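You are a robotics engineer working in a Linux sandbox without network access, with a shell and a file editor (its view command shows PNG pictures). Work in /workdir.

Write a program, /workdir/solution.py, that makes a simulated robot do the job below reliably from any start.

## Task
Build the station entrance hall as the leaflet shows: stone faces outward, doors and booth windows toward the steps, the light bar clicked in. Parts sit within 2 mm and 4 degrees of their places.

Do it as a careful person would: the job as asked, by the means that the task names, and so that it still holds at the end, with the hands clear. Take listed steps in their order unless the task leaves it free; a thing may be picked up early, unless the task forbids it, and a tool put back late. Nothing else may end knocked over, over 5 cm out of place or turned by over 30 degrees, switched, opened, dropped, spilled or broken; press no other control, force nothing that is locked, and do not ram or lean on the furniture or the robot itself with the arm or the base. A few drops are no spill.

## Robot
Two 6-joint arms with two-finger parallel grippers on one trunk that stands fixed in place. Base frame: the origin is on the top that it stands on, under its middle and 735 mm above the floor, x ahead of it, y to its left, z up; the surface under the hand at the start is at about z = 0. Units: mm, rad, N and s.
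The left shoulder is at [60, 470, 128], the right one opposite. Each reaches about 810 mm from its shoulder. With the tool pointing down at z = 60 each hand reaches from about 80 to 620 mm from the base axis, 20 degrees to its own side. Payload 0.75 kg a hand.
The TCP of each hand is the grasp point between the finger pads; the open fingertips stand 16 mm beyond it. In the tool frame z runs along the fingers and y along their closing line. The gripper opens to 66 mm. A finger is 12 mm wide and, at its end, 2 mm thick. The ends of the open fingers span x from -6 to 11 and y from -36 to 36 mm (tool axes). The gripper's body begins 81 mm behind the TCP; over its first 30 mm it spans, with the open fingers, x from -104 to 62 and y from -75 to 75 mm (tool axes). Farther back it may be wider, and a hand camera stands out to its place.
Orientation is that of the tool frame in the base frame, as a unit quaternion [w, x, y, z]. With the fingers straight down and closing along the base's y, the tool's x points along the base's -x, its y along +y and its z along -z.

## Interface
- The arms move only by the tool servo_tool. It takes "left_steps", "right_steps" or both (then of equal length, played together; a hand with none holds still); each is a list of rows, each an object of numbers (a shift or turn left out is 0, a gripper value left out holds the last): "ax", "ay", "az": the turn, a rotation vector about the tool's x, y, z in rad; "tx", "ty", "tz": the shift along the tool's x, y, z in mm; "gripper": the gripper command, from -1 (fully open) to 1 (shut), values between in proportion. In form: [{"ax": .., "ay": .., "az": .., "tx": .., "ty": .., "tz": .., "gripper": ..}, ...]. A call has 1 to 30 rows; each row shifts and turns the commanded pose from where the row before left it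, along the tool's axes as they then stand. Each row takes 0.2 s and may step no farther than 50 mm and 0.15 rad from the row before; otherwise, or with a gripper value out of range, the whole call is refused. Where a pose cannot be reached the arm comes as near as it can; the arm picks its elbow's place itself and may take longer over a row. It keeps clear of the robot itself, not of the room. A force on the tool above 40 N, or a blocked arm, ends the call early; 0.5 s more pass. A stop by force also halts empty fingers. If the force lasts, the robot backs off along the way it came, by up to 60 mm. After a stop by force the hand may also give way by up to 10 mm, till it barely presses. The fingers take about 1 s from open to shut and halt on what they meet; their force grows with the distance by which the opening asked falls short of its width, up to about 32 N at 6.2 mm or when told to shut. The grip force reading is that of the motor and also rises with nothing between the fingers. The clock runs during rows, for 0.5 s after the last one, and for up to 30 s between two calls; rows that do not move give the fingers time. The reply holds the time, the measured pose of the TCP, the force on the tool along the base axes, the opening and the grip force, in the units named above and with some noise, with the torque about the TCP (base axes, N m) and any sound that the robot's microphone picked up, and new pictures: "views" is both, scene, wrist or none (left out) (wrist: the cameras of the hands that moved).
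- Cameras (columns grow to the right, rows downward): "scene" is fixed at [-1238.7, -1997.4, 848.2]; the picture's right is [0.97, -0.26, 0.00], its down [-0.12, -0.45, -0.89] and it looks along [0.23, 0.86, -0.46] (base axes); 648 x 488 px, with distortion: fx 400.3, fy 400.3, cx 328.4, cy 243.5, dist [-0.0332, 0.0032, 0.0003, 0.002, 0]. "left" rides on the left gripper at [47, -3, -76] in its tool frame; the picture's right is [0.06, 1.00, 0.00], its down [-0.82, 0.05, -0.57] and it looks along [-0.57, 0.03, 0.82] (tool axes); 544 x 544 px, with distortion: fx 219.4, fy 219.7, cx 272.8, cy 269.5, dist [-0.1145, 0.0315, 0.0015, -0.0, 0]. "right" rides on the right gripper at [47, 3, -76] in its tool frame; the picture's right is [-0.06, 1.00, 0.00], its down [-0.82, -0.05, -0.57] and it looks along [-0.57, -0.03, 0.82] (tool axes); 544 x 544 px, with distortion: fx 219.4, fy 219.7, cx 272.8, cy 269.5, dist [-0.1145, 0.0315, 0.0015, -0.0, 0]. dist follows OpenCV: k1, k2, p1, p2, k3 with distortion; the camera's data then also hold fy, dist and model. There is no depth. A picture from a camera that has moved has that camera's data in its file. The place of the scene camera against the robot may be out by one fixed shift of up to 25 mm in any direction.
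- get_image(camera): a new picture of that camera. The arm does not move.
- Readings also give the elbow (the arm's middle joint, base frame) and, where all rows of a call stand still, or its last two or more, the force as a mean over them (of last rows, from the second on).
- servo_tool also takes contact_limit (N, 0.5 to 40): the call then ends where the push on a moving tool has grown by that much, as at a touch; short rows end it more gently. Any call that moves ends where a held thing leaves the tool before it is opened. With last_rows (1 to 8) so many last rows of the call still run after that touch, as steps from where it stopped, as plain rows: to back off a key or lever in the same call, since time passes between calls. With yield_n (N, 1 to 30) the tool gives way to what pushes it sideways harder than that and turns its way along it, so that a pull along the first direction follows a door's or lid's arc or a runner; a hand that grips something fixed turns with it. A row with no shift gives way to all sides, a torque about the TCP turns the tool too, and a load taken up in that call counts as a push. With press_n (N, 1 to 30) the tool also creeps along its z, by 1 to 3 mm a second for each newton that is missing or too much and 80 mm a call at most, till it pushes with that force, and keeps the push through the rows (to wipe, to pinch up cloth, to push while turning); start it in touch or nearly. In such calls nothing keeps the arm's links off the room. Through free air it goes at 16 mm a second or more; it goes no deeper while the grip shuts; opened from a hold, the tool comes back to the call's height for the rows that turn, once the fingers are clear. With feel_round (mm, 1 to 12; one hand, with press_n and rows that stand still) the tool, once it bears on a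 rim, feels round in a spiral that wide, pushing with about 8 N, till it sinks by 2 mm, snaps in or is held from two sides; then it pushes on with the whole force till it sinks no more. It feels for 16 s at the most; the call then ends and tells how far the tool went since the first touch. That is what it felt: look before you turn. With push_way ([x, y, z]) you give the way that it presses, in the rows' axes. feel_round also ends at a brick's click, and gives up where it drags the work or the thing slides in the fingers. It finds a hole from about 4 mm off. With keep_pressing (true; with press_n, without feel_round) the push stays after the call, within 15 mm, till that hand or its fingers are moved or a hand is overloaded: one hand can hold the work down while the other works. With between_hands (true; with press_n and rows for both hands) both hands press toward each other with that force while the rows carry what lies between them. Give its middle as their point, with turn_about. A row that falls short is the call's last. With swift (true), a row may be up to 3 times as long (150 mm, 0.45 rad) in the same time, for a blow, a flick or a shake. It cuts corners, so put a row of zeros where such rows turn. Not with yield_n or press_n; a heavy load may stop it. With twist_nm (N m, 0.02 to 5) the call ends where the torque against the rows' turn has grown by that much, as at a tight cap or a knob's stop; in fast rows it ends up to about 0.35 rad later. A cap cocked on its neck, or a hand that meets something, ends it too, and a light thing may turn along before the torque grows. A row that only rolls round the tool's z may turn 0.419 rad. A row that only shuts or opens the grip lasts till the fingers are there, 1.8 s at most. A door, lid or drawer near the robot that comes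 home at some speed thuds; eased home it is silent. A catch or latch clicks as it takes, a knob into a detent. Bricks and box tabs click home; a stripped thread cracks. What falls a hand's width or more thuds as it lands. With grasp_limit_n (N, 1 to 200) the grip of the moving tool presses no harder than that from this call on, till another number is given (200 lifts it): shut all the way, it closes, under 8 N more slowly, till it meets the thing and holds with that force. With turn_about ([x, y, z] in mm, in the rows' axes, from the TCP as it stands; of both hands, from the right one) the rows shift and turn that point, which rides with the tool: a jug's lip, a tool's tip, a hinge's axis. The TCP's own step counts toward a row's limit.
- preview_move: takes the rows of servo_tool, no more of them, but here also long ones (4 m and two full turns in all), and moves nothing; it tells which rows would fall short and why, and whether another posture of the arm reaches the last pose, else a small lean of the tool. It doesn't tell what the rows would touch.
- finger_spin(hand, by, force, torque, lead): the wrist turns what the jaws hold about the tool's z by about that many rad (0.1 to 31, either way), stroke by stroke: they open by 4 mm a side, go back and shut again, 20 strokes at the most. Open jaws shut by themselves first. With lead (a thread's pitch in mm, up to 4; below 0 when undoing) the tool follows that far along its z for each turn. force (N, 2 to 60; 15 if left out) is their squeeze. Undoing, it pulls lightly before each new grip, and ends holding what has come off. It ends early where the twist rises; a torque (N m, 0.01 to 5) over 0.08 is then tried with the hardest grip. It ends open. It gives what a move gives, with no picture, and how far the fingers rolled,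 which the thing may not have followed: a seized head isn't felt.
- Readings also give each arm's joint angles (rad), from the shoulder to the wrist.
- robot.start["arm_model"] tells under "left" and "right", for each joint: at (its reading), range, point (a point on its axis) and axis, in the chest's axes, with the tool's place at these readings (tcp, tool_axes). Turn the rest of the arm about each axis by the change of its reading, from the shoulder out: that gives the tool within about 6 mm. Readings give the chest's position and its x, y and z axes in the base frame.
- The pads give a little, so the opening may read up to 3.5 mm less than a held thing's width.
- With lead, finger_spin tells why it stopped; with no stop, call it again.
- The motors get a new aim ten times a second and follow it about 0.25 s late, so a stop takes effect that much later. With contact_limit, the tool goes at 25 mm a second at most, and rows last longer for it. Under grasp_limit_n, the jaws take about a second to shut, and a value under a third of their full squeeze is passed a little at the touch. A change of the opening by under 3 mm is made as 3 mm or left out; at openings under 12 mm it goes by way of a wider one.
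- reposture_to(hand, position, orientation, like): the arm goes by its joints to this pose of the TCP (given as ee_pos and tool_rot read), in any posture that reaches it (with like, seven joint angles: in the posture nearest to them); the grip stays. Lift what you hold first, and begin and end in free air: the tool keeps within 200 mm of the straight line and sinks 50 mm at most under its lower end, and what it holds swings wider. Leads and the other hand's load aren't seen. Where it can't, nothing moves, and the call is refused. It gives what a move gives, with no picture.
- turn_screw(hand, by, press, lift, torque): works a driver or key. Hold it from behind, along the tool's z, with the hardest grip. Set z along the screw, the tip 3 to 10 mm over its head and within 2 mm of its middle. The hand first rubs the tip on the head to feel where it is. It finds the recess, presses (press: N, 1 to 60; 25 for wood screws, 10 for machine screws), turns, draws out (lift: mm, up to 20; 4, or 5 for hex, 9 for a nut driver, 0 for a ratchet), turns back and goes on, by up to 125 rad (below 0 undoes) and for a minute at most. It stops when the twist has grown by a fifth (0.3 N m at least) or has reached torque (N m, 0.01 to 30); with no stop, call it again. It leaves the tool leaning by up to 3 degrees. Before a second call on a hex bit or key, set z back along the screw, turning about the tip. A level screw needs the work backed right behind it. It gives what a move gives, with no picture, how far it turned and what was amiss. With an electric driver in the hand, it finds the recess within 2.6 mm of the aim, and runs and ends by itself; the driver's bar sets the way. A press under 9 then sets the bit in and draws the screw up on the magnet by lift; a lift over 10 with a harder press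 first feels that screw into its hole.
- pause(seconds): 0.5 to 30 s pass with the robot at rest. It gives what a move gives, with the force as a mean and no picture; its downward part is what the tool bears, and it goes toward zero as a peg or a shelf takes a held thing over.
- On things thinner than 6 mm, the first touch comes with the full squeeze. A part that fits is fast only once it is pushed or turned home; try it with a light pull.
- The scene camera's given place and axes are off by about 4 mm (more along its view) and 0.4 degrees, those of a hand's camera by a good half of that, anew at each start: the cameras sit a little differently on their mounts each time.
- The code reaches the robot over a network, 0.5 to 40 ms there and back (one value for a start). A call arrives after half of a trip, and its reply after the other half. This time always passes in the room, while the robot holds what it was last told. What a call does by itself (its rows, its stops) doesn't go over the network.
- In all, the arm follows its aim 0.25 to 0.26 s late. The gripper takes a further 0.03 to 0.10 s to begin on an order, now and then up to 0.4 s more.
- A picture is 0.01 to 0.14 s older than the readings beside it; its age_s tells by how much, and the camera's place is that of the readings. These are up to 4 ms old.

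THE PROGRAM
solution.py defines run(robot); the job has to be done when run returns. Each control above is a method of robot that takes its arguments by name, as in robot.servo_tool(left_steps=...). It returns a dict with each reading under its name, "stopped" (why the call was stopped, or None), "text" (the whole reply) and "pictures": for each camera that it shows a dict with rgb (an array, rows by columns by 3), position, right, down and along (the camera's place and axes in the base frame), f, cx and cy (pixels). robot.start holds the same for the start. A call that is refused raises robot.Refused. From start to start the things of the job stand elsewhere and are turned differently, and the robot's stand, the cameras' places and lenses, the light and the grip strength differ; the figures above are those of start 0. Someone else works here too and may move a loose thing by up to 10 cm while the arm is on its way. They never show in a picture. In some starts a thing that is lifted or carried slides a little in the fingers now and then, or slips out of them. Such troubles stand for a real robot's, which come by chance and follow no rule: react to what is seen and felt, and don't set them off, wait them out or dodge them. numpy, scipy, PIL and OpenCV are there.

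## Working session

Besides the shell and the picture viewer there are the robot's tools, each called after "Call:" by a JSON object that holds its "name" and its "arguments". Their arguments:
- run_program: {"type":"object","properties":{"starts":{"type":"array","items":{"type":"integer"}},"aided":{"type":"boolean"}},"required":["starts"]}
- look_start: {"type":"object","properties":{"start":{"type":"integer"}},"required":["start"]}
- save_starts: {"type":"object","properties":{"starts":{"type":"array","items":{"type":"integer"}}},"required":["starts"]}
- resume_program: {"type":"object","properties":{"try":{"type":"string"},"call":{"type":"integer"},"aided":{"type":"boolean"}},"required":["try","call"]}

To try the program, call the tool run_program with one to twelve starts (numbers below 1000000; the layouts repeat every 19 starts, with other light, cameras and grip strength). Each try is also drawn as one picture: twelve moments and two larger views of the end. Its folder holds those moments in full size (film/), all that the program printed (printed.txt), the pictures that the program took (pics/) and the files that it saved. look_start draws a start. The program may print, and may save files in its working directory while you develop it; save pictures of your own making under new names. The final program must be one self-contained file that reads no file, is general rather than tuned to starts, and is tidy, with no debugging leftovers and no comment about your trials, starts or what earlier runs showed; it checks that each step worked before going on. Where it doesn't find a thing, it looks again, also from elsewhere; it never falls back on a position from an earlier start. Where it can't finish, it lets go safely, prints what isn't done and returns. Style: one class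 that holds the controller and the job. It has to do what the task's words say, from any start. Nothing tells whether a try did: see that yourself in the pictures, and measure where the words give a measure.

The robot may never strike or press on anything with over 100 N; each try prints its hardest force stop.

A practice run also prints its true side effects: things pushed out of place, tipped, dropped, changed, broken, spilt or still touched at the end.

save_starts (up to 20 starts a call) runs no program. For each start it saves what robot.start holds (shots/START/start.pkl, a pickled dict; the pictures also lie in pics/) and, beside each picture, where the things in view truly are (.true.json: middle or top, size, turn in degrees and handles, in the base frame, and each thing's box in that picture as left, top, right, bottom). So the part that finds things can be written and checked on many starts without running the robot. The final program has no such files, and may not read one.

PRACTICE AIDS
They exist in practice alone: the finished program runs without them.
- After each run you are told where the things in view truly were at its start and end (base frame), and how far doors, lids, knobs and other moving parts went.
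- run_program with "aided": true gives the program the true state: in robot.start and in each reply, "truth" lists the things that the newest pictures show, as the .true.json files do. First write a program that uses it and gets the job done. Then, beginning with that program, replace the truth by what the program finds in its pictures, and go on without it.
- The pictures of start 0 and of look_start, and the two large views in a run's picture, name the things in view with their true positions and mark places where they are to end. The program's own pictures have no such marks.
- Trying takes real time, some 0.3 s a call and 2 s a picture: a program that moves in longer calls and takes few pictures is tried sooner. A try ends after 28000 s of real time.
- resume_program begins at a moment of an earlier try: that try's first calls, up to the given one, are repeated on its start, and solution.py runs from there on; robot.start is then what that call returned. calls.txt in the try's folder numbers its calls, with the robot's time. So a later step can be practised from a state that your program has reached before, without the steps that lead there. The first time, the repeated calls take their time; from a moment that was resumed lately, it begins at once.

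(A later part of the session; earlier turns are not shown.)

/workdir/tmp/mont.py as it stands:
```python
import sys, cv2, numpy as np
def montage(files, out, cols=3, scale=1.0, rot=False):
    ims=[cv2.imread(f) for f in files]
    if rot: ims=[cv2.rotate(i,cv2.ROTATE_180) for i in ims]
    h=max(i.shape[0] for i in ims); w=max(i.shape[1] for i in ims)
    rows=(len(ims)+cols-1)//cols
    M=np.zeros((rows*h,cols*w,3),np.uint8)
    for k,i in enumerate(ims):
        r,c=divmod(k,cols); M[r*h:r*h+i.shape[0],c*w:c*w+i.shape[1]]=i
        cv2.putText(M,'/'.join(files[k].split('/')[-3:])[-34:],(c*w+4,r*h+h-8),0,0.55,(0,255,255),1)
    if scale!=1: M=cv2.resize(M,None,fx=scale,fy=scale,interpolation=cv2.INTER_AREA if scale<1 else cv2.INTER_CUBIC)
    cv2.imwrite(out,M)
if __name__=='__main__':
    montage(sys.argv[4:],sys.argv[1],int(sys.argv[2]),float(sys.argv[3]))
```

View /workdir/tmp/m.png

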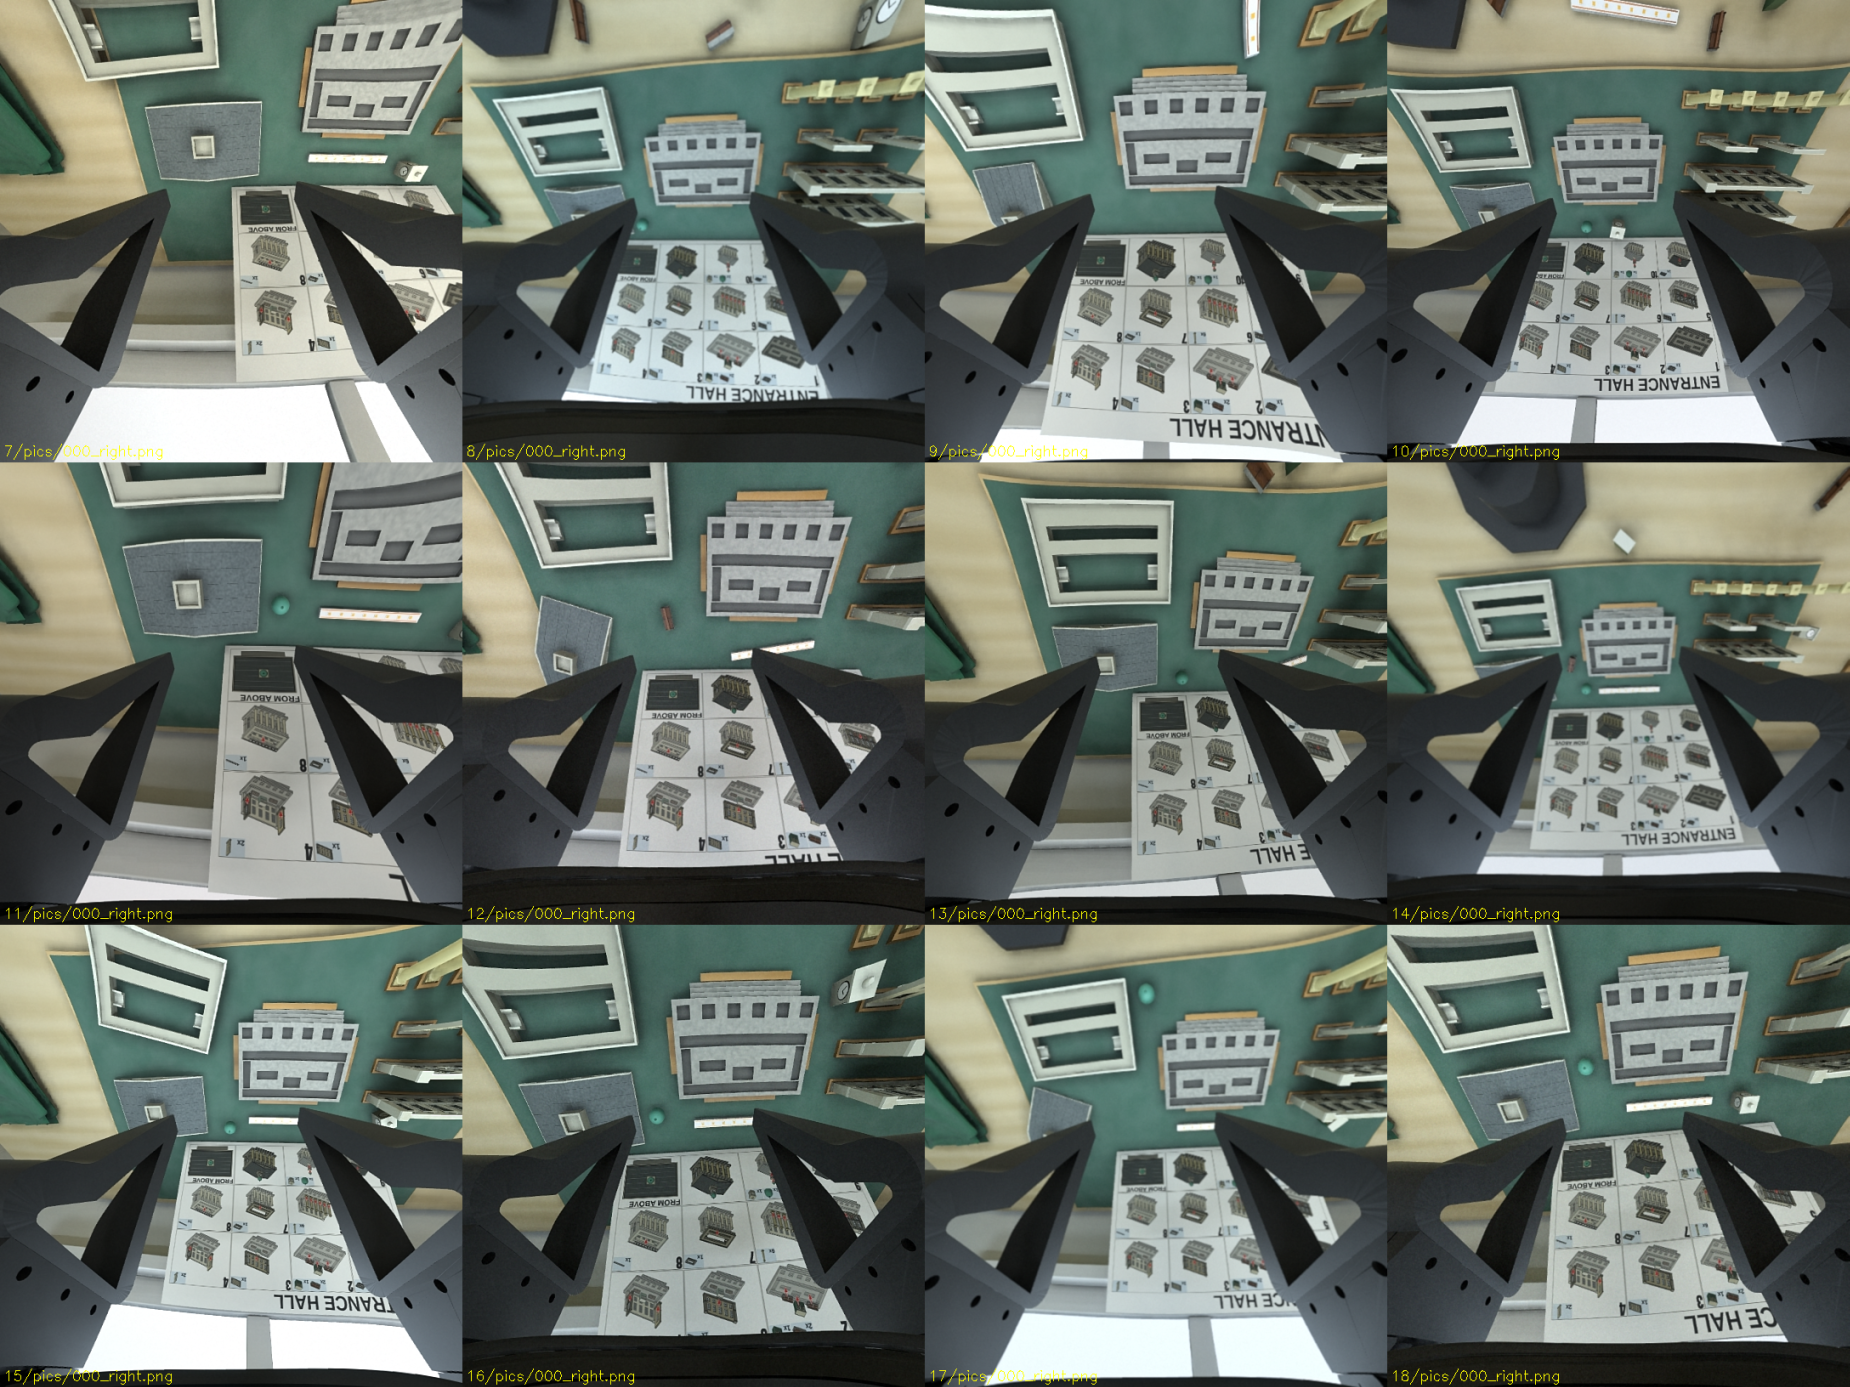

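```bash
cd /workdir
cat > solution.py <<'E'
import numpy as np, os, sys, time
from scipy.spatial.transform import Rotation as Rot
def quat2R(q): return Rot.from_quat([q[1],q[2],q[3],q[0]]).as_matrix()
DOWN=np.diag([-1.,1,-1])
class C:
    def __init__(s,robot):
        s.r=robot; s.last=robot.start
    def pose(s,h): return np.array(s.last[h+'_ee_pos']),quat2R(s.last[h+'_tool_rot'])
    def rows(s,p0,R0,p1,R1,step=30,astep=0.12):
        rv=Rot.from_matrix(R0.T@R1).as_rotvec()
        n=int(max(1,np.ceil(np.linalg.norm(p1-p0)/step),np.ceil(np.linalg.norm(rv)/astep)))
        out=[];R=R0
        for i in range(n):
            t=R.T@(p1-p0)/n; a=rv/n
            out.append(dict(tx=t[0],ty=t[1],tz=t[2],ax=a[0],ay=a[1],az=a[2]))
            R=R@Rot.from_rotvec(a).as_matrix()
        return [{k:float(v) for k,v in r.items()} for r in out]
    def go(s,h,p,R,views='none'):
        p0,R0=s.pose(h)
        s.last=s.r.servo_tool(**{h+'_steps':s.rows(p0,R0,np.array(p,float),R)},views=views)
        p1,R1=s.pose(h)
        print('go',h,p,'err',np.round(p1-p,1),np.round(np.degrees(Rot.from_matrix(R1@R.T).as_rotvec()),1),s.last['stopped'],s.last[h+'_contact_force'],s.last['clock'])
def run(robot):
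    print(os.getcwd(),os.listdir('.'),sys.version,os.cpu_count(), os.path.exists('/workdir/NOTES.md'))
    print([m for m in dir(robot) if not m.startswith('_')])
    print(robot.start.get('truth'))
    c=C(robot)
    for i in range(3):
        c.last=robot.servo_tool(right_steps=[{'tx':0}],views='none')
        print(c.last['right_ee_pos'],c.last['right_tool_rot'])
    print(c.last['text']); print(c.last.keys())
    for i in range(3):
        c.last=robot.servo_tool(right_steps=[{'tx':10}],views='none')
        print(c.last['right_ee_pos'],c.last['right_tool_rot'])
    for i in range(8):
        c.last=robot.servo_tool(right_steps=[{'ty':1}],views='none')
        print(c.last['right_ee_pos'],c.last['right_tool_rot'])
    c.go('left',[250,250,263],DOWN)
    Rt=Rot.from_rotvec([0,-0.8,0]).as_matrix()@DOWN
    for p in ([400,-300,220],[430,-300,120],[430,-220,120],[430,-140,120],[440,-140,220],[440,-220,220],[440,-300,220]):
        c.go('right',p,Rt); c.go('right',p,Rt)
        r=robot.get_image(camera='right')
    print(r['text'], r.keys())
    for p in ([340,-220,200],[340,-220,110]):
        c.go('right',p,DOWN); c.go('right',p,DOWN)
        r=robot.get_image(camera='right')
    Rt=Rot.from_rotvec([0,0.5,0]).as_matrix()@DOWN
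    for p in ([340,-220,110],[340,-220,200]):
        c.go('right',p,Rt); c.go('right',p,Rt)
        r=robot.get_image(camera='right')
E
```

```text
(no output)
```

Call:
{"name": "run_program", "arguments": {"starts": [0], "aided": true}}

```text
start 0: the program ran to its end; ended at 36 s after 48 calls; force stops 0; side effects: none; picture: runs/003_start0/film.png
truly, at the start (base frame, mm): window wall middle [405.0, 35.0, 59.0], turned -90.0 degrees; door wall middle [350.0, 35.0, 59.0], turned -90.0 degrees; short side wall middle [295.0, 85.0, 59.0], turned -90.0 degrees; double bench middle [133.0, 17.0, 9.0], turned 179.0 degrees; short side wall middle [295.0, -15.0, 59.0], turned -90.0 degrees; ticket booth middle [229.0, -152.0, 27.0], turned 142.0 degrees; column middle [235.0, 135.0, 62.0], turned -90.0 degrees; column middle [235.0, 95.0, 62.0], turned -90.0 degrees; column middle [235.0, 55.0, 62.0], turned -90.0 degrees; column middle [235.0, 15.0, 62.0], turned -90.0 degrees; column middle [235.0, -25.0, 62.0], turned -90.0 degrees; column middle [235.0, -65.0, 62.0], turned -90.0 degrees; ceiling frame middle [275.0, -435.0, 20.0], turned -90.0 degrees; gabled roof middle [430.0, -450.0, 31.0], turned -90.0 degrees; clock turret middle [469.0, -153.0, 31.0], turned 145.0 degrees; dome middle [475.0, -312.0, 24.0], turned -90.0 degrees
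truly, at the end (base frame, mm): window wall middle [405.0, 35.0, 59.0], turned -90.0 degrees; door wall middle [350.0, 35.0, 59.0], turned -90.0 degrees; short side wall middle [295.0, 85.0, 59.0], turned -90.0 degrees; double bench middle [133.0, 17.0, 9.0], turned 179.0 degrees; short side wall middle [295.0, -15.0, 59.0], turned -90.0 degrees; double bench middle [218.0, -311.0, 18.0], turned 143.0 degrees; ticket booth middle [229.0, -152.0, 27.0], turned 142.0 degrees; column middle [235.0, 135.0, 62.0], turned -90.0 degrees; column middle [235.0, 95.0, 62.0], turned -90.0 degrees; column middle [235.0, 55.0, 62.0], turned -90.0 degrees; column middle [235.0, 15.0, 62.0], turned -90.0 degrees; column middle [235.0, -25.0, 62.0], turned -90.0 degrees; column middle [235.0, -65.0, 62.0], turned -90.0 degrees; ceiling frame middle [275.0, -435.0, 20.0], turned -90.0 degrees; gabled roof middle [430.0, -450.0, 31.0], turned -90.0 degrees; clock turret middle [469.0, -153.0, 31.0], turned 145.0 degrees
.5, -343.3, 216.6] [-0.011, -0.001, 1.0, -0.006]
[397.0, -342.0, 216.5] [-0.011, -0.001, 1.0, -0.006]
[396.9, -341.3, 216.6] [-0.011, 0.0, 1.0, -0.006]
[396.5, -340.7, 216.6] [-0.01, -0.001, 1.0, -0.006]
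[395.7, -339.3, 216.6] [-0.01, -0.001, 1.0, -0.006]
[395.6, -339.2, 216.7] [-0.01, -0.001, 1.0, -0.006]
[395.5, -338.1, 216.8] [-0.01, 0.0, 1.0, -0.006]
go left [250, 250, 263] err [-1.3  0.8 -1.6] [0.  0.2 0. ] None [1.6, -2.3, 0.4] 12.6
go right [400, -300, 220] err [0.9 1.5 1.3] [ 0.2 -0.2 -0.4] None [2.3, 1.3, 0.4] 14.6
go right [400, -300, 220] err [-0.5  2.2  0.4] [-0.  -0.1  0.1] None [2.1, 1.1, 0.3] 15.4
go right [430, -300, 120] err [2.2 0.4 7. ] [ 0.4 -0.6  0.3] None [0.6, 0.3, 1.7] 16.7
go right [430, -300, 120] err [ 1.5 -1.2 -0.1] [ 0.1 -0.2  0. ] None [0.8, 0.5, 2.1] 17.4
go right [430, -220, 120] err [-4.  -6.  -7.4] [-0.8  0.6  0. ] None [-1.8, -2.3, -1.3] 18.6
go right [430, -220, 120] err [ 0.8 -0.2 -0.8] [-0.2  0.2 -0.5] None [-1.2, -2.5, -0.5] 19.3
go right [430, -140, 120] err [-1.5  0.7  1.7] [ 0.2  0.  -0.2] None [-2.0, -3.8, -0.1] 20.5
go right [430, -140, 120] err [-0.2  1.7  0.4] [-0.1 -0.2  0.3] None [-1.8, -2.5, -0.9] 21.2
go right [440, -140, 220] err [ -3.4   3.1 -13.7] [-1.   0.4  0.6] None [-0.8, 0.2, -1.8] 22.6
go right [440, -140, 220] err [1.7 0.  0.2] [-0.2  0.4 -0.2] None [0.2, -0.6, -1.4] 23.3
go right [440, -220, 220] err [3.3 0.7 8.7] [ 1.1 -0.6 -0.6] None [2.0, 3.5, 1.4] 24.5
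go right [440, -220, 220] err [ 0.2 -0.9  0.8] [0.2 0.  0.5] None [2.9, 2.9, 1.3] 25.2
go right [440, -300, 220] err [0.2 0.7 0. ] [ 0.  -0.2 -0.1] None [2.8, 1.7, 1.1] 26.3
go right [440, -300, 220] err [-0.3  0.2 -0.4] [-0.   0.   0.1] None [2.0, 2.1, 1.8] 27.1
taken dict_keys(['stopped', 'text', 'taken', 'truth', 'pictures'])
go right [340, -220, 200] err [ 0.8 -6.   0.1] [-0.3 -0.5 -0.2] None [-2.8, -2.2, -1.2] 29.0
go right [340, -220, 200] err [-0.8 -0.5 -0.6] [ 0.3  0.3 -0.1] None [-1.8, -3.0, -1.8] 29.8
go right [340, -220, 110] err [2.8 4.7 7.3] [ 0.3 -0.3  0.3] None [0.8, 0.7, 1.1] 30.9
go right [340, -220, 110] err [-0.8  1.  -2.8] [0.1 0.  0.2] None [2.0, 0.8, 0.9] 31.6
go right [340, -220, 110] err [-3.7 -1.5 -2.5] [-0.7 -0.  -0.3] None [-3.7, -2.5, 0.2] 33.2
go right [340, -220, 110] err [-1.5  0.7  0.4] [-0.2  0.1  0.3] None [-3.9, -1.7, -1.3] 33.9
go right [340, -220, 200] err [ 2.7 -1.1 -9.1] [-0.2  1.1  0.3] None [-0.2, -0.5, -2.9] 35.1
go right [340, -220, 200] err [ 1.7 -1.9  1.2] [ 0.2  0.2 -0.2] None [0.2, 0.0, -1.4] 35.8
```

```bash
cd /workdir && ls runs/003_start0 runs/003_start0/pics runs/003_start0/film; head -c 6000 runs/003_start0/printed.txt | cut -c1-600; cat runs/003_start0/calls.txt | head -12 | cut -c1-200; python3 tmp/mont.py tmp/m.png 4 0.9 runs/003_start0/pics/*right.png
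```

```text
runs/003_start0:
calls.txt
film
film.png
pics
printed.txt
solution.py

runs/003_start0/film:
00_0s.png
01_6s.png
02_6s.png
03_11s.png
04_17s.png
05_17s.png
06_23s.png
07_23s.png
08_29s.png
09_35s.png
10_35s.png
11_36s.png

runs/003_start0/pics:
000_left.json
000_left.png
000_right.json
000_right.png
000_scene.json
000_scene.png
020_right.json
020_right.png
024_right.json
024_right.png
027_right.json
027_right.png
030_right.json
030_right.png
034_right.json
034_right.png
037_right.json
037_right.png
040_right.json
040_right.png
044_right.json
044_right.png
047_right.json
047_right.png
050_right.json
050_right.png
054_right.json
054_right.png
/workdir/runs/003_start0 ['.link', 'solution.py', 'printed.txt', 'pics'] 3.13.15 (main, Aug  5 2026, 12:25:43) [GCC 15.3.0] 2 True
['Refused', 'start']
[{'name': 'window wall', 'centre': [405.0, 35.0, 59.0], 'size': [174.0, 14.0, 100.0], 'yaw': -90.0, 'tilt': 0, 'foot_top_z': [9.0, 109.0]}, {'name': 'door wall', 'centre': [350.0, 35.0, 59.0], 'size': [174.0, 14.0, 100.0], 'yaw': -90.0, 'tilt': 0, 'foot_top_z': [9.0, 109.0]}, {'name': 'short side wall', 'centre': [295.0, 85.0, 59.0], 'size': [46.0, 12.0, 100.0], 'yaw': -90.0, 'tilt': 0, 'foot_top_z': [9.0, 109.0]}, {'name': 'double bench', 'centre': [133.0, 17.0, 9.0], 'size': [36.0, 14.0, 17.0], 'yaw': 179.0, 'tilt': 0, 'foot_top_z': [0.0, 17.0]}, {'name': 'short side wall', 'centre': [295.0,
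[425.8, -344.4, 218.4] [-0.008, -0.001, 1.0, -0.004]
[425.9, -344.4, 218.5] [-0.008, -0.001, 1.0, -0.004]
[425.9, -344.4, 218.5] [-0.008, -0.001, 1.0, -0.004]
clock: 2.7
left_ee_pos: [285.1, 46.1, 263.5]
left_tool_rot: [-0.004, 0.003, 1.0, 0.01]
left_contact_force: [0.6, -1.5, 1.2]
left_mean force: [0.95, -1.67, 1.41]
left_ft_torque: [-0.01, 0.03, -0.02]
left_grip_width: 66.1
left_gripper_force: 0.1
left_joint angles: [1.084, 0.532, 0.0, 0.674, 0.0, 1.957, 1.075]
left_elbow: [155.0, 290.0, 356.1]
right_ee_pos: [425.9, -344.4, 218.5]
right_tool_rot: [-0.008, -0.001, 1.0, -0.004]
right_contact_force: [-0.9, -0.8, 0.2]
right_mean force: [-0.97, -0.21, -0.38]
right_ft_torque: [0.05, 0.01, 0.0]
right_grip_width: 66.1
right_gripper_force: 0.0
right_joint angles: [0.333, 0.105, 0.0, 1.473, -0.003, 1.581, 0.33]
right_elbow: [144.9, -440.2, 420.0]
right joints allow a turn about the tool's z of: [2.618, -3.316]
chest position: [-0.1, 0.1, 128.0]
chest axes: [[1.0, 0.0, 0.0], [0.0, 1.0, 0.0], [0.0, 0.0, 1.0]]
dict_keys(['stopped', 'text', 'clock', 'left_ee_pos', 'left_tool_rot', 'left_contact_force', 'left_mean force', 'left_ft_torque', 'left_grip_width', 'left_gripper_force', 'left_joint angles', 'left_elbow', 'right_ee_pos', 'right_tool_rot', 'right_contact_force', 'right_mean force', 'right_ft_torque', 'right_grip_width', 'right_gripper_force', 'right_joint angles', 'right_elbow', "right joints allow a turn about the tool's z of", 'chest position', 'chest axes', 'truth', 'pictures'])
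[418.3, -344.7, 215.8] [-0.011, -0.001, 1.0, -0.006]
[408.0, -345.1, 216.2] [-0.011, -0.001, 1.0, -0.006]
[398.5, -344.7, 216.7] [-0.01, -0.001, 1.0, -0.006]
[398.1, -344.5, 216.6] [-0.011, -0.001, 1.0, -0.006]
[397.5, -343.3, 216.6] [-0.011, -0.001, 1.0, -0.006]
[397.0, -342.0, 216.5] [-0.011, -0.001, 1.0, -0.006]
[396.9, -341.3, 216.6] [-0.011, 0.0, 1.0, -0.006]
[396.5, -340.7, 216.6] [-0.01, -0.001, 1.0, -0.006]
[395.7, -339.3, 216.6] [-0.01, -0.001, 1.0, -0.006]
[395.6, -339.2, 216.7] [-0.01, -0.001, 1.0, -0.006]
[395.5, -338.1, 216.8] [-0.01, 0.0, 1.0, -0.006]
go left [250, 250, 263] err [-1.3  0.8 -1.6] [0.  0.2 0. ] None [1.6, -2.3, 0.4] 12.6
go right [400, -300, 220] err [0.9 1.5 1.3] [ 0.2 -0.2 -0.4] None [2.3, 1.3, 0.4] 14.6
go right [400, -300, 220] err [-0.5  2.2  0.4] [-0.  -0.1  0.1] None [2.1, 1.1, 0.3] 15.4
go right [430, -300, 120] err [2.2 0.4 7. ] [ 0.4 -0.6  0.3] None [0.6, 0.3, 1.7] 16.7
go right [430, -300, 120] err [ 1.5 -1.2 -0.1] [ 0.1 -0.2  0. ] None [0.8, 0.5, 2.1] 17.4
go right [430, -220, 120] err [-4.  -6.  -7.4] [-0.8  0.6  0. ] None [-1.8, -2.3, -1.3] 18.6
go right [430, -220, 120] err [ 0.8 -0.2 -0.8] [-0.2  0.2 -0.5] None [-1.2, -2.5, -0.5] 19.3
go right [430, -140, 120] err [-1.5  0.7  1.7] [ 0.2  0.  -0.2] None [-2.0, -3.8, -0.1] 20.5
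go right [430, -140, 120] err [-0.2  1.7  0.4] [-0.1 -0.2  0.3] None [-1.8, -2.5, -0.9] 21.2
go right [440, -140, 220] err [ -3.4   3.1 -13.7] [-1.   0.4  0.6] None [-0.8, 0.2, -1.8] 22.6
go right [440, -140, 220] err [1.7 0.  0.2] [-0.2  0.4 -0.2] None [0.2, -0.6, -1.4] 23.3
go right [440, -220, 220] err [3.3 0.7 8.7] [ 1.1 -0.6 -0.6] None [2.0, 3.5, 1.4] 24.5
go right [440, -220, 220] err [ 0.2 -0.9  0.8] [0.2 0.  0.5] None [2.9, 2.9, 1.3] 25.2
go right [440, -300, 220] err [0.2 0.7 0. ] [ 0.  -0.2 -0.1] None [2.8, 1.7, 1.1] 26.3
go right [440, -300, 220] err [-0.3  0.2 -0.4] [-0.   0.   0.1] None [2.0, 2.1, 1.8] 27.1
taken dict_keys(['stopped', 'text', 'taken', 'truth', 'pictures'])
go right [340, -220, 200] err [ 0.8 -6.   0.1] [-0.3 -0.5 -0.2] None [-2.8, -2.2, -1.2] 29.0
go right [340, -220, 200] err [-0.8 -0.5 -0.6] [ 0.3  0.3 -0.1] None [-1.8, -
1 1.3 s servo_tool
2 2.0 s servo_tool
3 2.7 s servo_tool
4 3.4 s servo_tool
5 4.2 s servo_tool
6 4.9 s servo_tool
7 5.6 s servo_tool
8 6.3 s servo_tool
9 7.1 s servo_tool
10 7.8 s servo_tool
11 8.5 s servo_tool
12 9.2 s servo_tool
```

View /workdir/tmp/m.png

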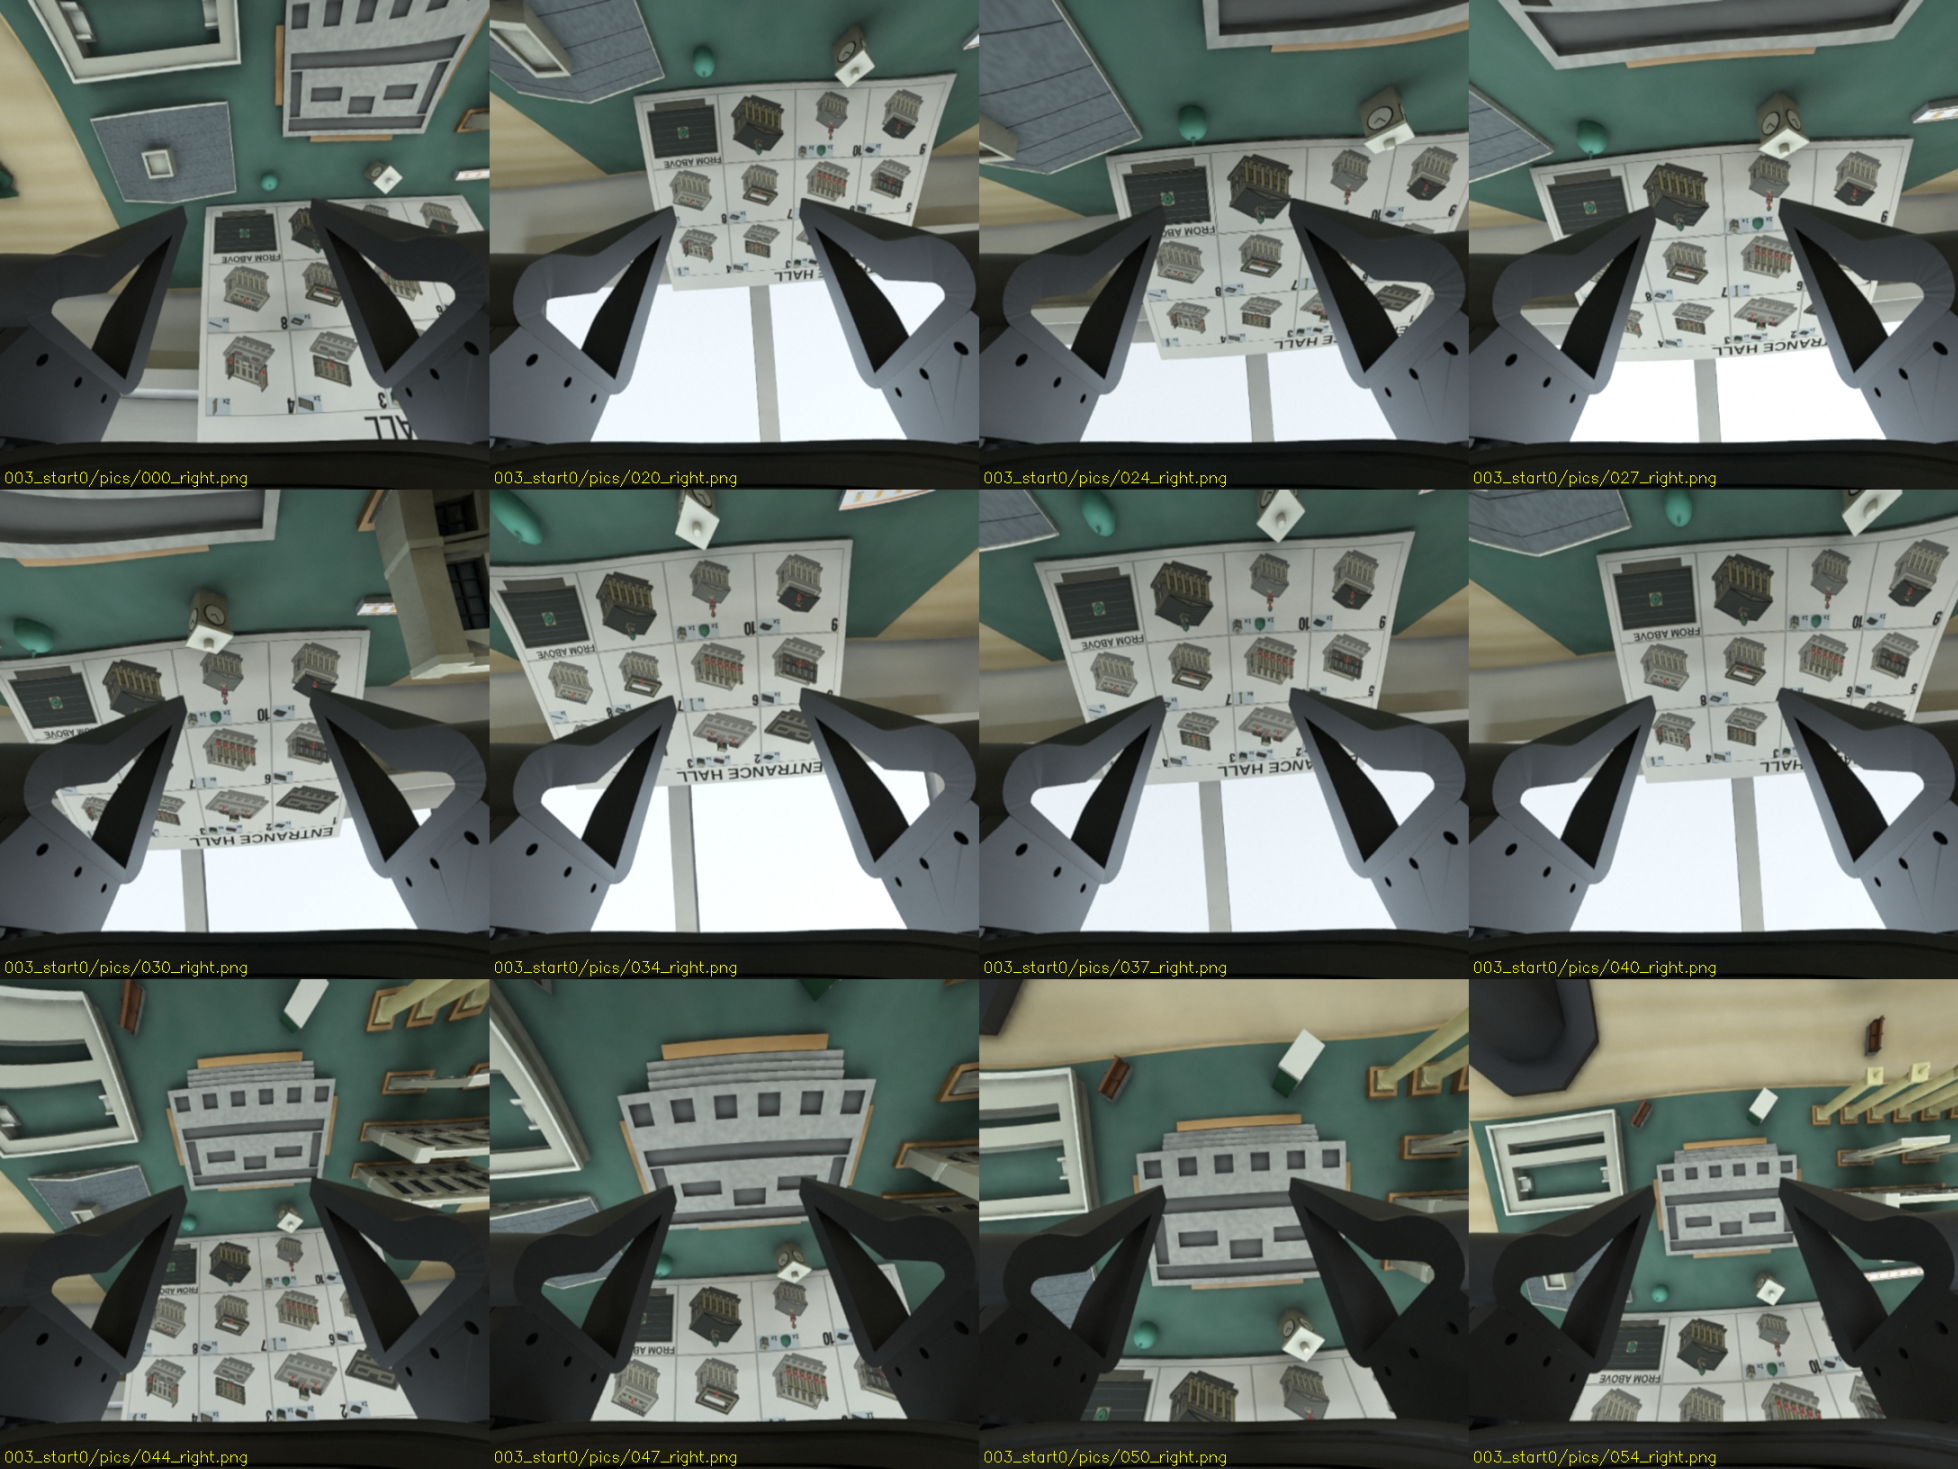

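View /workdir/runs/003_start0/film.png

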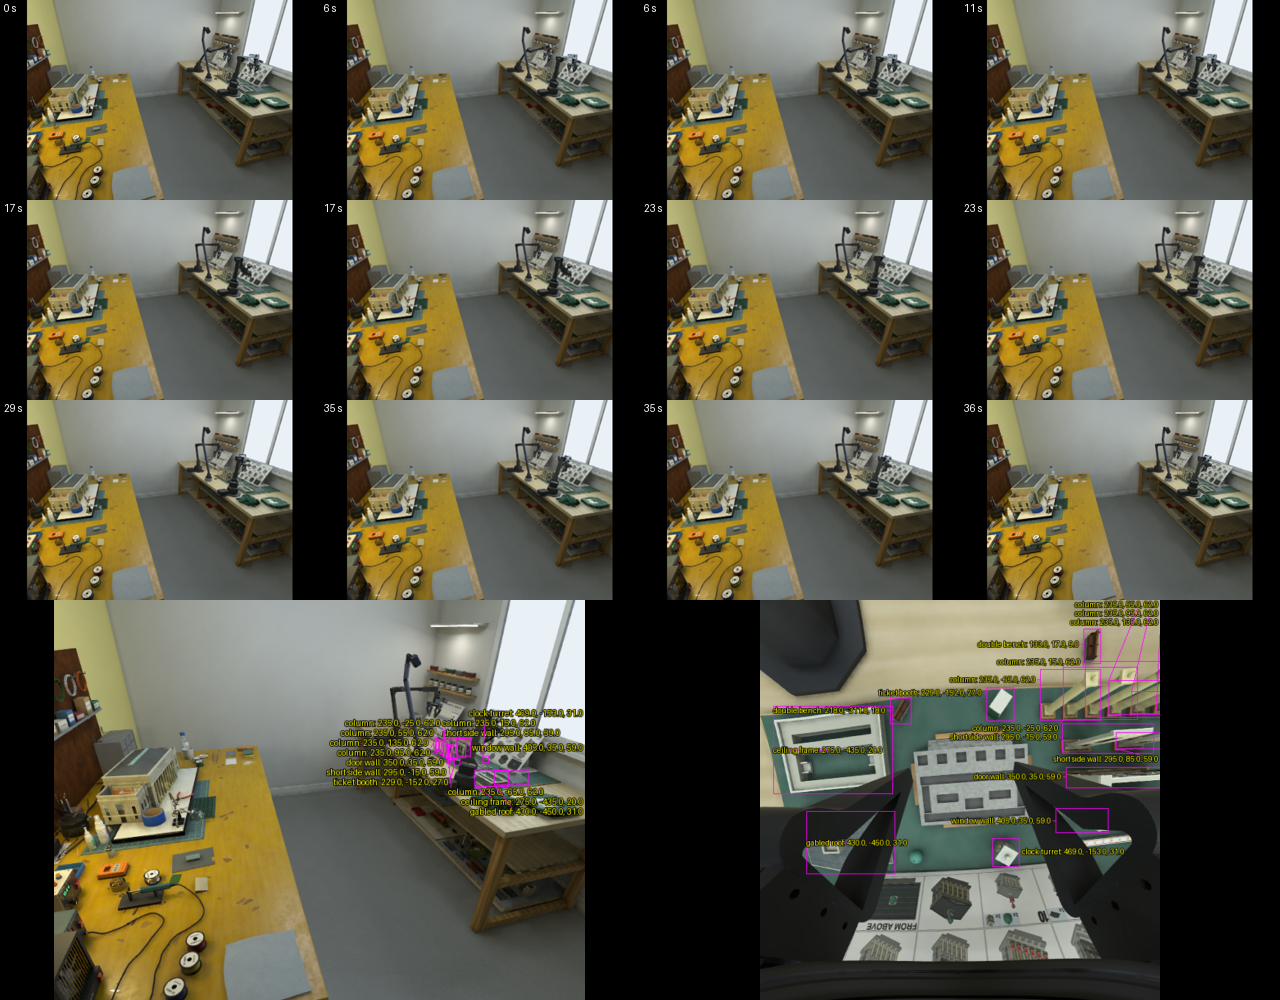

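```bash
cd /workdir && mkdir -p dev && cat > dev/ex.py <<'E'
"""exploration helper: tracks commanded pose, logs everything"""
import numpy as np, pickle
from scipy.spatial.transform import Rotation as Rot
def quat2R(q): return Rot.from_quat([q[1],q[2],q[3],q[0]]).as_matrix()
def rv(v): return Rot.from_rotvec(v).as_matrix()
DOWN=np.diag([-1.,1,-1])
def tool(yaw=0,pitch=0,roll=0):
    """yaw about z; pitch>0: fingers point forward (camera looks more level); degrees"""
    r=np.radians
    return rv([0,0,r(yaw)])@rv([r(roll),0,0])@rv([0,-r(pitch),0])@DOWN
class C:
    def __init__(s,robot):
        s.r=robot; s.last=robot.start; s.log=[]; s.pics=[]
        s.cmd={h:s.pose(h) for h in('left','right')}
    def pose(s,h): return np.array(s.last[h+'_ee_pos']),quat2R(s.last[h+'_tool_rot'])
    def rows(s,p0,R0,p1,R1,step=30,astep=0.12):
        v=Rot.from_matrix(R0.T@R1).as_rotvec()
        n=int(max(1,np.ceil(np.linalg.norm(p1-p0)/step),np.ceil(np.linalg.norm(v)/astep)))
        out=[];R=R0
        for i in range(n):
            t=R.T@(p1-p0)/n; a=v/n
            out.append(dict(tx=t[0],ty=t[1],tz=t[2],ax=a[0],ay=a[1],az=a[2]))
            R=R@rv(a)
        return [{k:float(v) for k,v in r.items()} for r in out]
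    def rec(s,h,kind):
        s.log.append(dict(h=h,kind=kind,cmd=s.cmd[h],rep={k:v for k,v in s.last.items() if k not in('pictures','text')}))
    def go(s,h,p,R=None,step=30,quiet=False,grip=None,**kw):
        p0,R0=s.cmd[h]; p=np.array(p,float)
        if R is None: R=R0
        rows=s.rows(p0,R0,p,R,step)
        if grip is not None: rows[0]['gripper']=grip
        for i in range(0,len(rows),30):
            s.last=s.r.servo_tool(**{h+'_steps':rows[i:i+30]},**kw)
        s.cmd[h]=(p,R); s.rec(h,'go')
        p1,R1=s.pose(h)
        if not quiet or s.last['stopped']: print('go',h,p.round(1),'err',np.round(p1-p,1),np.round(np.degrees(Rot.from_matrix(R1@R.T).as_rotvec()),1),s.last['stopped'],s.last[h+'_contact_force'],s.last['clock'])
        if s.last['stopped']: s.cmd[h]=(p1,R1)
    def grip(s,h,g,**kw):
        s.last=s.r.servo_tool(**{h+'_steps':[{'gripper':g}]},**kw); s.rec(h,'grip')
        print('grip',h,g,s.last[h+'_grip_width'],s.last[h+'_gripper_force'],s.last['stopped'])
    def snap(s,h,tag=''):
        r=s.r.get_image(camera=h); p=dict(r['pictures'][h]); p['hand']=h; p['tag']=tag
        p['q']=s.last.get(h+'_joint angles'); p['tcp']=s.pose(h); p['width']=s.last[h+'_grip_width']; p['truth']=r.get('truth')
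        s.pics.append(p); return p
    def look(s,h,target,dist,R,tag='',u=0.,v=-0.35):
        """put the camera so that target is seen at normalised image coords u,v at depth dist"""
        p0=s.r.start['pictures'][h]; t0=np.array(s.r.start[h+'_ee_pos']); R0=quat2R(s.r.start[h+'_tool_rot'])
        Rc=R0.T@np.array([p0['right'],p0['down'],p0['along']]).T; tc=R0.T@(p0['position']-t0)
        p=np.array(target,float)-R@(tc+Rc@np.array([u,v,1])*dist)
        s.go(h,p,R,quiet=True); return s.snap(h,tag)
    def save(s):
        pickle.dump(dict(log=s.log,pics=s.pics,start=s.r.start),open('data.pkl','wb'))
E
cat > solution.py <<'E'
import sys; sys.path.insert(0,'/workdir/dev')
from ex import *
def run(robot):
    c=C(robot)
    try:
        c.go('left',[250,250,263],DOWN)
        c.go('right',[400,-300,250],tool(0,20))
        for z,x in ((205,530),(135,490),(85,455)):
            for y in ((-320,-245,-170,-95) if z!=135 else (-95,-170,-245,-320)):
                if z<100 and y>-200: continue
                c.go('right',[x,y,z],tool(0,20 if z>100 else 20),quiet=True); c.snap('right','leaflet')
        c.go('right',[400,-300,200],tool(0,0))
        for yaw in (0,60,120,-60):
            for pitch in (-20,10):
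                for tgt in ([330,-210,20],):
                    c.go('right',[340,-220,170],tool(yaw,pitch),quiet=True)
                    c.snap('right','plate')
        c.go('right',[340,-220,170],tool(0,0))
        for x in (330,380,410):
            for y in (-260,-200,-160):
                c.go('right',[x,y,65],tool(0,0),quiet=True); c.snap('right','plate')
        c.go('right',[340,-220,170],tool(0,0))
    finally: c.save()
E
```

```text
(no output)
```

Call:
{"name": "run_program", "arguments": {"starts": [6], "aided": true}}

```text
start 6: the program ran to its end; ended at 49 s after 59 calls; force stops 0; side effects: none; picture: runs/004_start6/film.png
truly, at the start (base frame, mm): window wall middle [405.0, 35.0, 59.0], turned -90.0 degrees; door wall middle [350.0, 35.0, 59.0], turned -90.0 degrees; short side wall middle [295.0, 85.0, 59.0], turned -90.0 degrees; double bench middle [192.0, -39.0, 18.0], turned -38.0 degrees; short side wall middle [295.0, -15.0, 59.0], turned -90.0 degrees; double bench middle [128.0, -246.0, 9.0], turned 111.0 degrees; ticket booth middle [132.0, -129.0, 18.0], turned -55.0 degrees; column middle [235.0, 135.0, 62.0], turned -90.0 degrees; column middle [235.0, 95.0, 62.0], turned -90.0 degrees; column middle [235.0, 55.0, 62.0], turned -90.0 degrees; column middle [235.0, 15.0, 62.0], turned -90.0 degrees; column middle [235.0, -25.0, 62.0], turned -90.0 degrees; column middle [235.0, -65.0, 62.0], turned -90.0 degrees; ceiling frame middle [275.0, -435.0, 20.0], turned -90.0 degrees; gabled roof middle [414.0, -446.0, 31.0], turned -90.0 degrees; clock turret middle [454.0, 111.0, 31.0], turned 90.0 degrees
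truly, at the end (base frame, mm): window wall middle [405.0, 35.0, 59.0], turned -90.0 degrees; door wall middle [350.0, 35.0, 59.0], turned -90.0 degrees; short side wall middle [295.0, 85.0, 59.0], turned -90.0 degrees; double bench middle [192.0, -39.0, 18.0], turned -38.0 degrees; short side wall middle [295.0, -15.0, 59.0], turned -90.0 degrees; double bench middle [128.0, -246.0, 9.0], turned 111.0 degrees; ticket booth middle [132.0, -129.0, 18.0], turned -55.0 degrees; column middle [235.0, 135.0, 62.0], turned -90.0 degrees; column middle [235.0, 95.0, 62.0], turned -90.0 degrees; column middle [235.0, 55.0, 62.0], turned -90.0 degrees; column middle [235.0, 15.0, 62.0], turned -90.0 degrees; column middle [235.0, -25.0, 62.0], turned -90.0 degrees; column middle [235.0, -65.0, 62.0], turned -90.0 degrees; ceiling frame middle [275.0, -435.0, 20.0], turned -90.0 degrees; gabled roof middle [414.0, -446.0, 31.0], turned -90.0 degrees; clock turret middle [454.0, 111.0, 31.0], turned 90.0 degrees
go left [250. 250. 263.] err [ 1.2 -1.5 -0.7] [-0.1 -0.1 -0.1] None [1.6, -2.6, 2.1] 2.1
go right [ 400. -300.  250.] err [-2.9  1.5 -0.5] [ 0.3  0.5 -0.3] None [3.1, 2.7, 1.4] 3.9
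go right [ 400. -300.  200.] err [ -4.8 -10.4  -9.1] [-0.2  0.9  0. ] None [-0.4, 0.4, -1.8] 17.1
go right [ 340. -220.  170.] err [-2.2 -8.9 -3.5] [-0.2  0.3 -0.3] None [-0.9, -0.6, -1.1] 38.1
go right [ 340. -220.  170.] err [ 5.4 -6.  -4. ] [0.1 0.2 0.1] None [3.3, 2.2, 1.0] 49.1
```

```bash
cd /workdir && python3 - <<'E'
import pickle,cv2,numpy as np
d=pickle.load(open('runs/004_start6/data.pkl','rb'))
ims=[p['rgb'][::-1,::-1,::-1] for p in d['pics'] if p['tag']=='leaflet']
ims=[cv2.resize(np.ascontiguousarray(i[200:544,60:484]),None,fx=1.5,fy=1.5,interpolation=cv2.INTER_CUBIC) for i in ims]
print(len(ims))
ims=ims[:9]
cv2.imwrite('tmp/m.png',np.vstack([np.hstack(ims[i:i+3]) for i in (0,3,6)]))
E
```

```text
10
```

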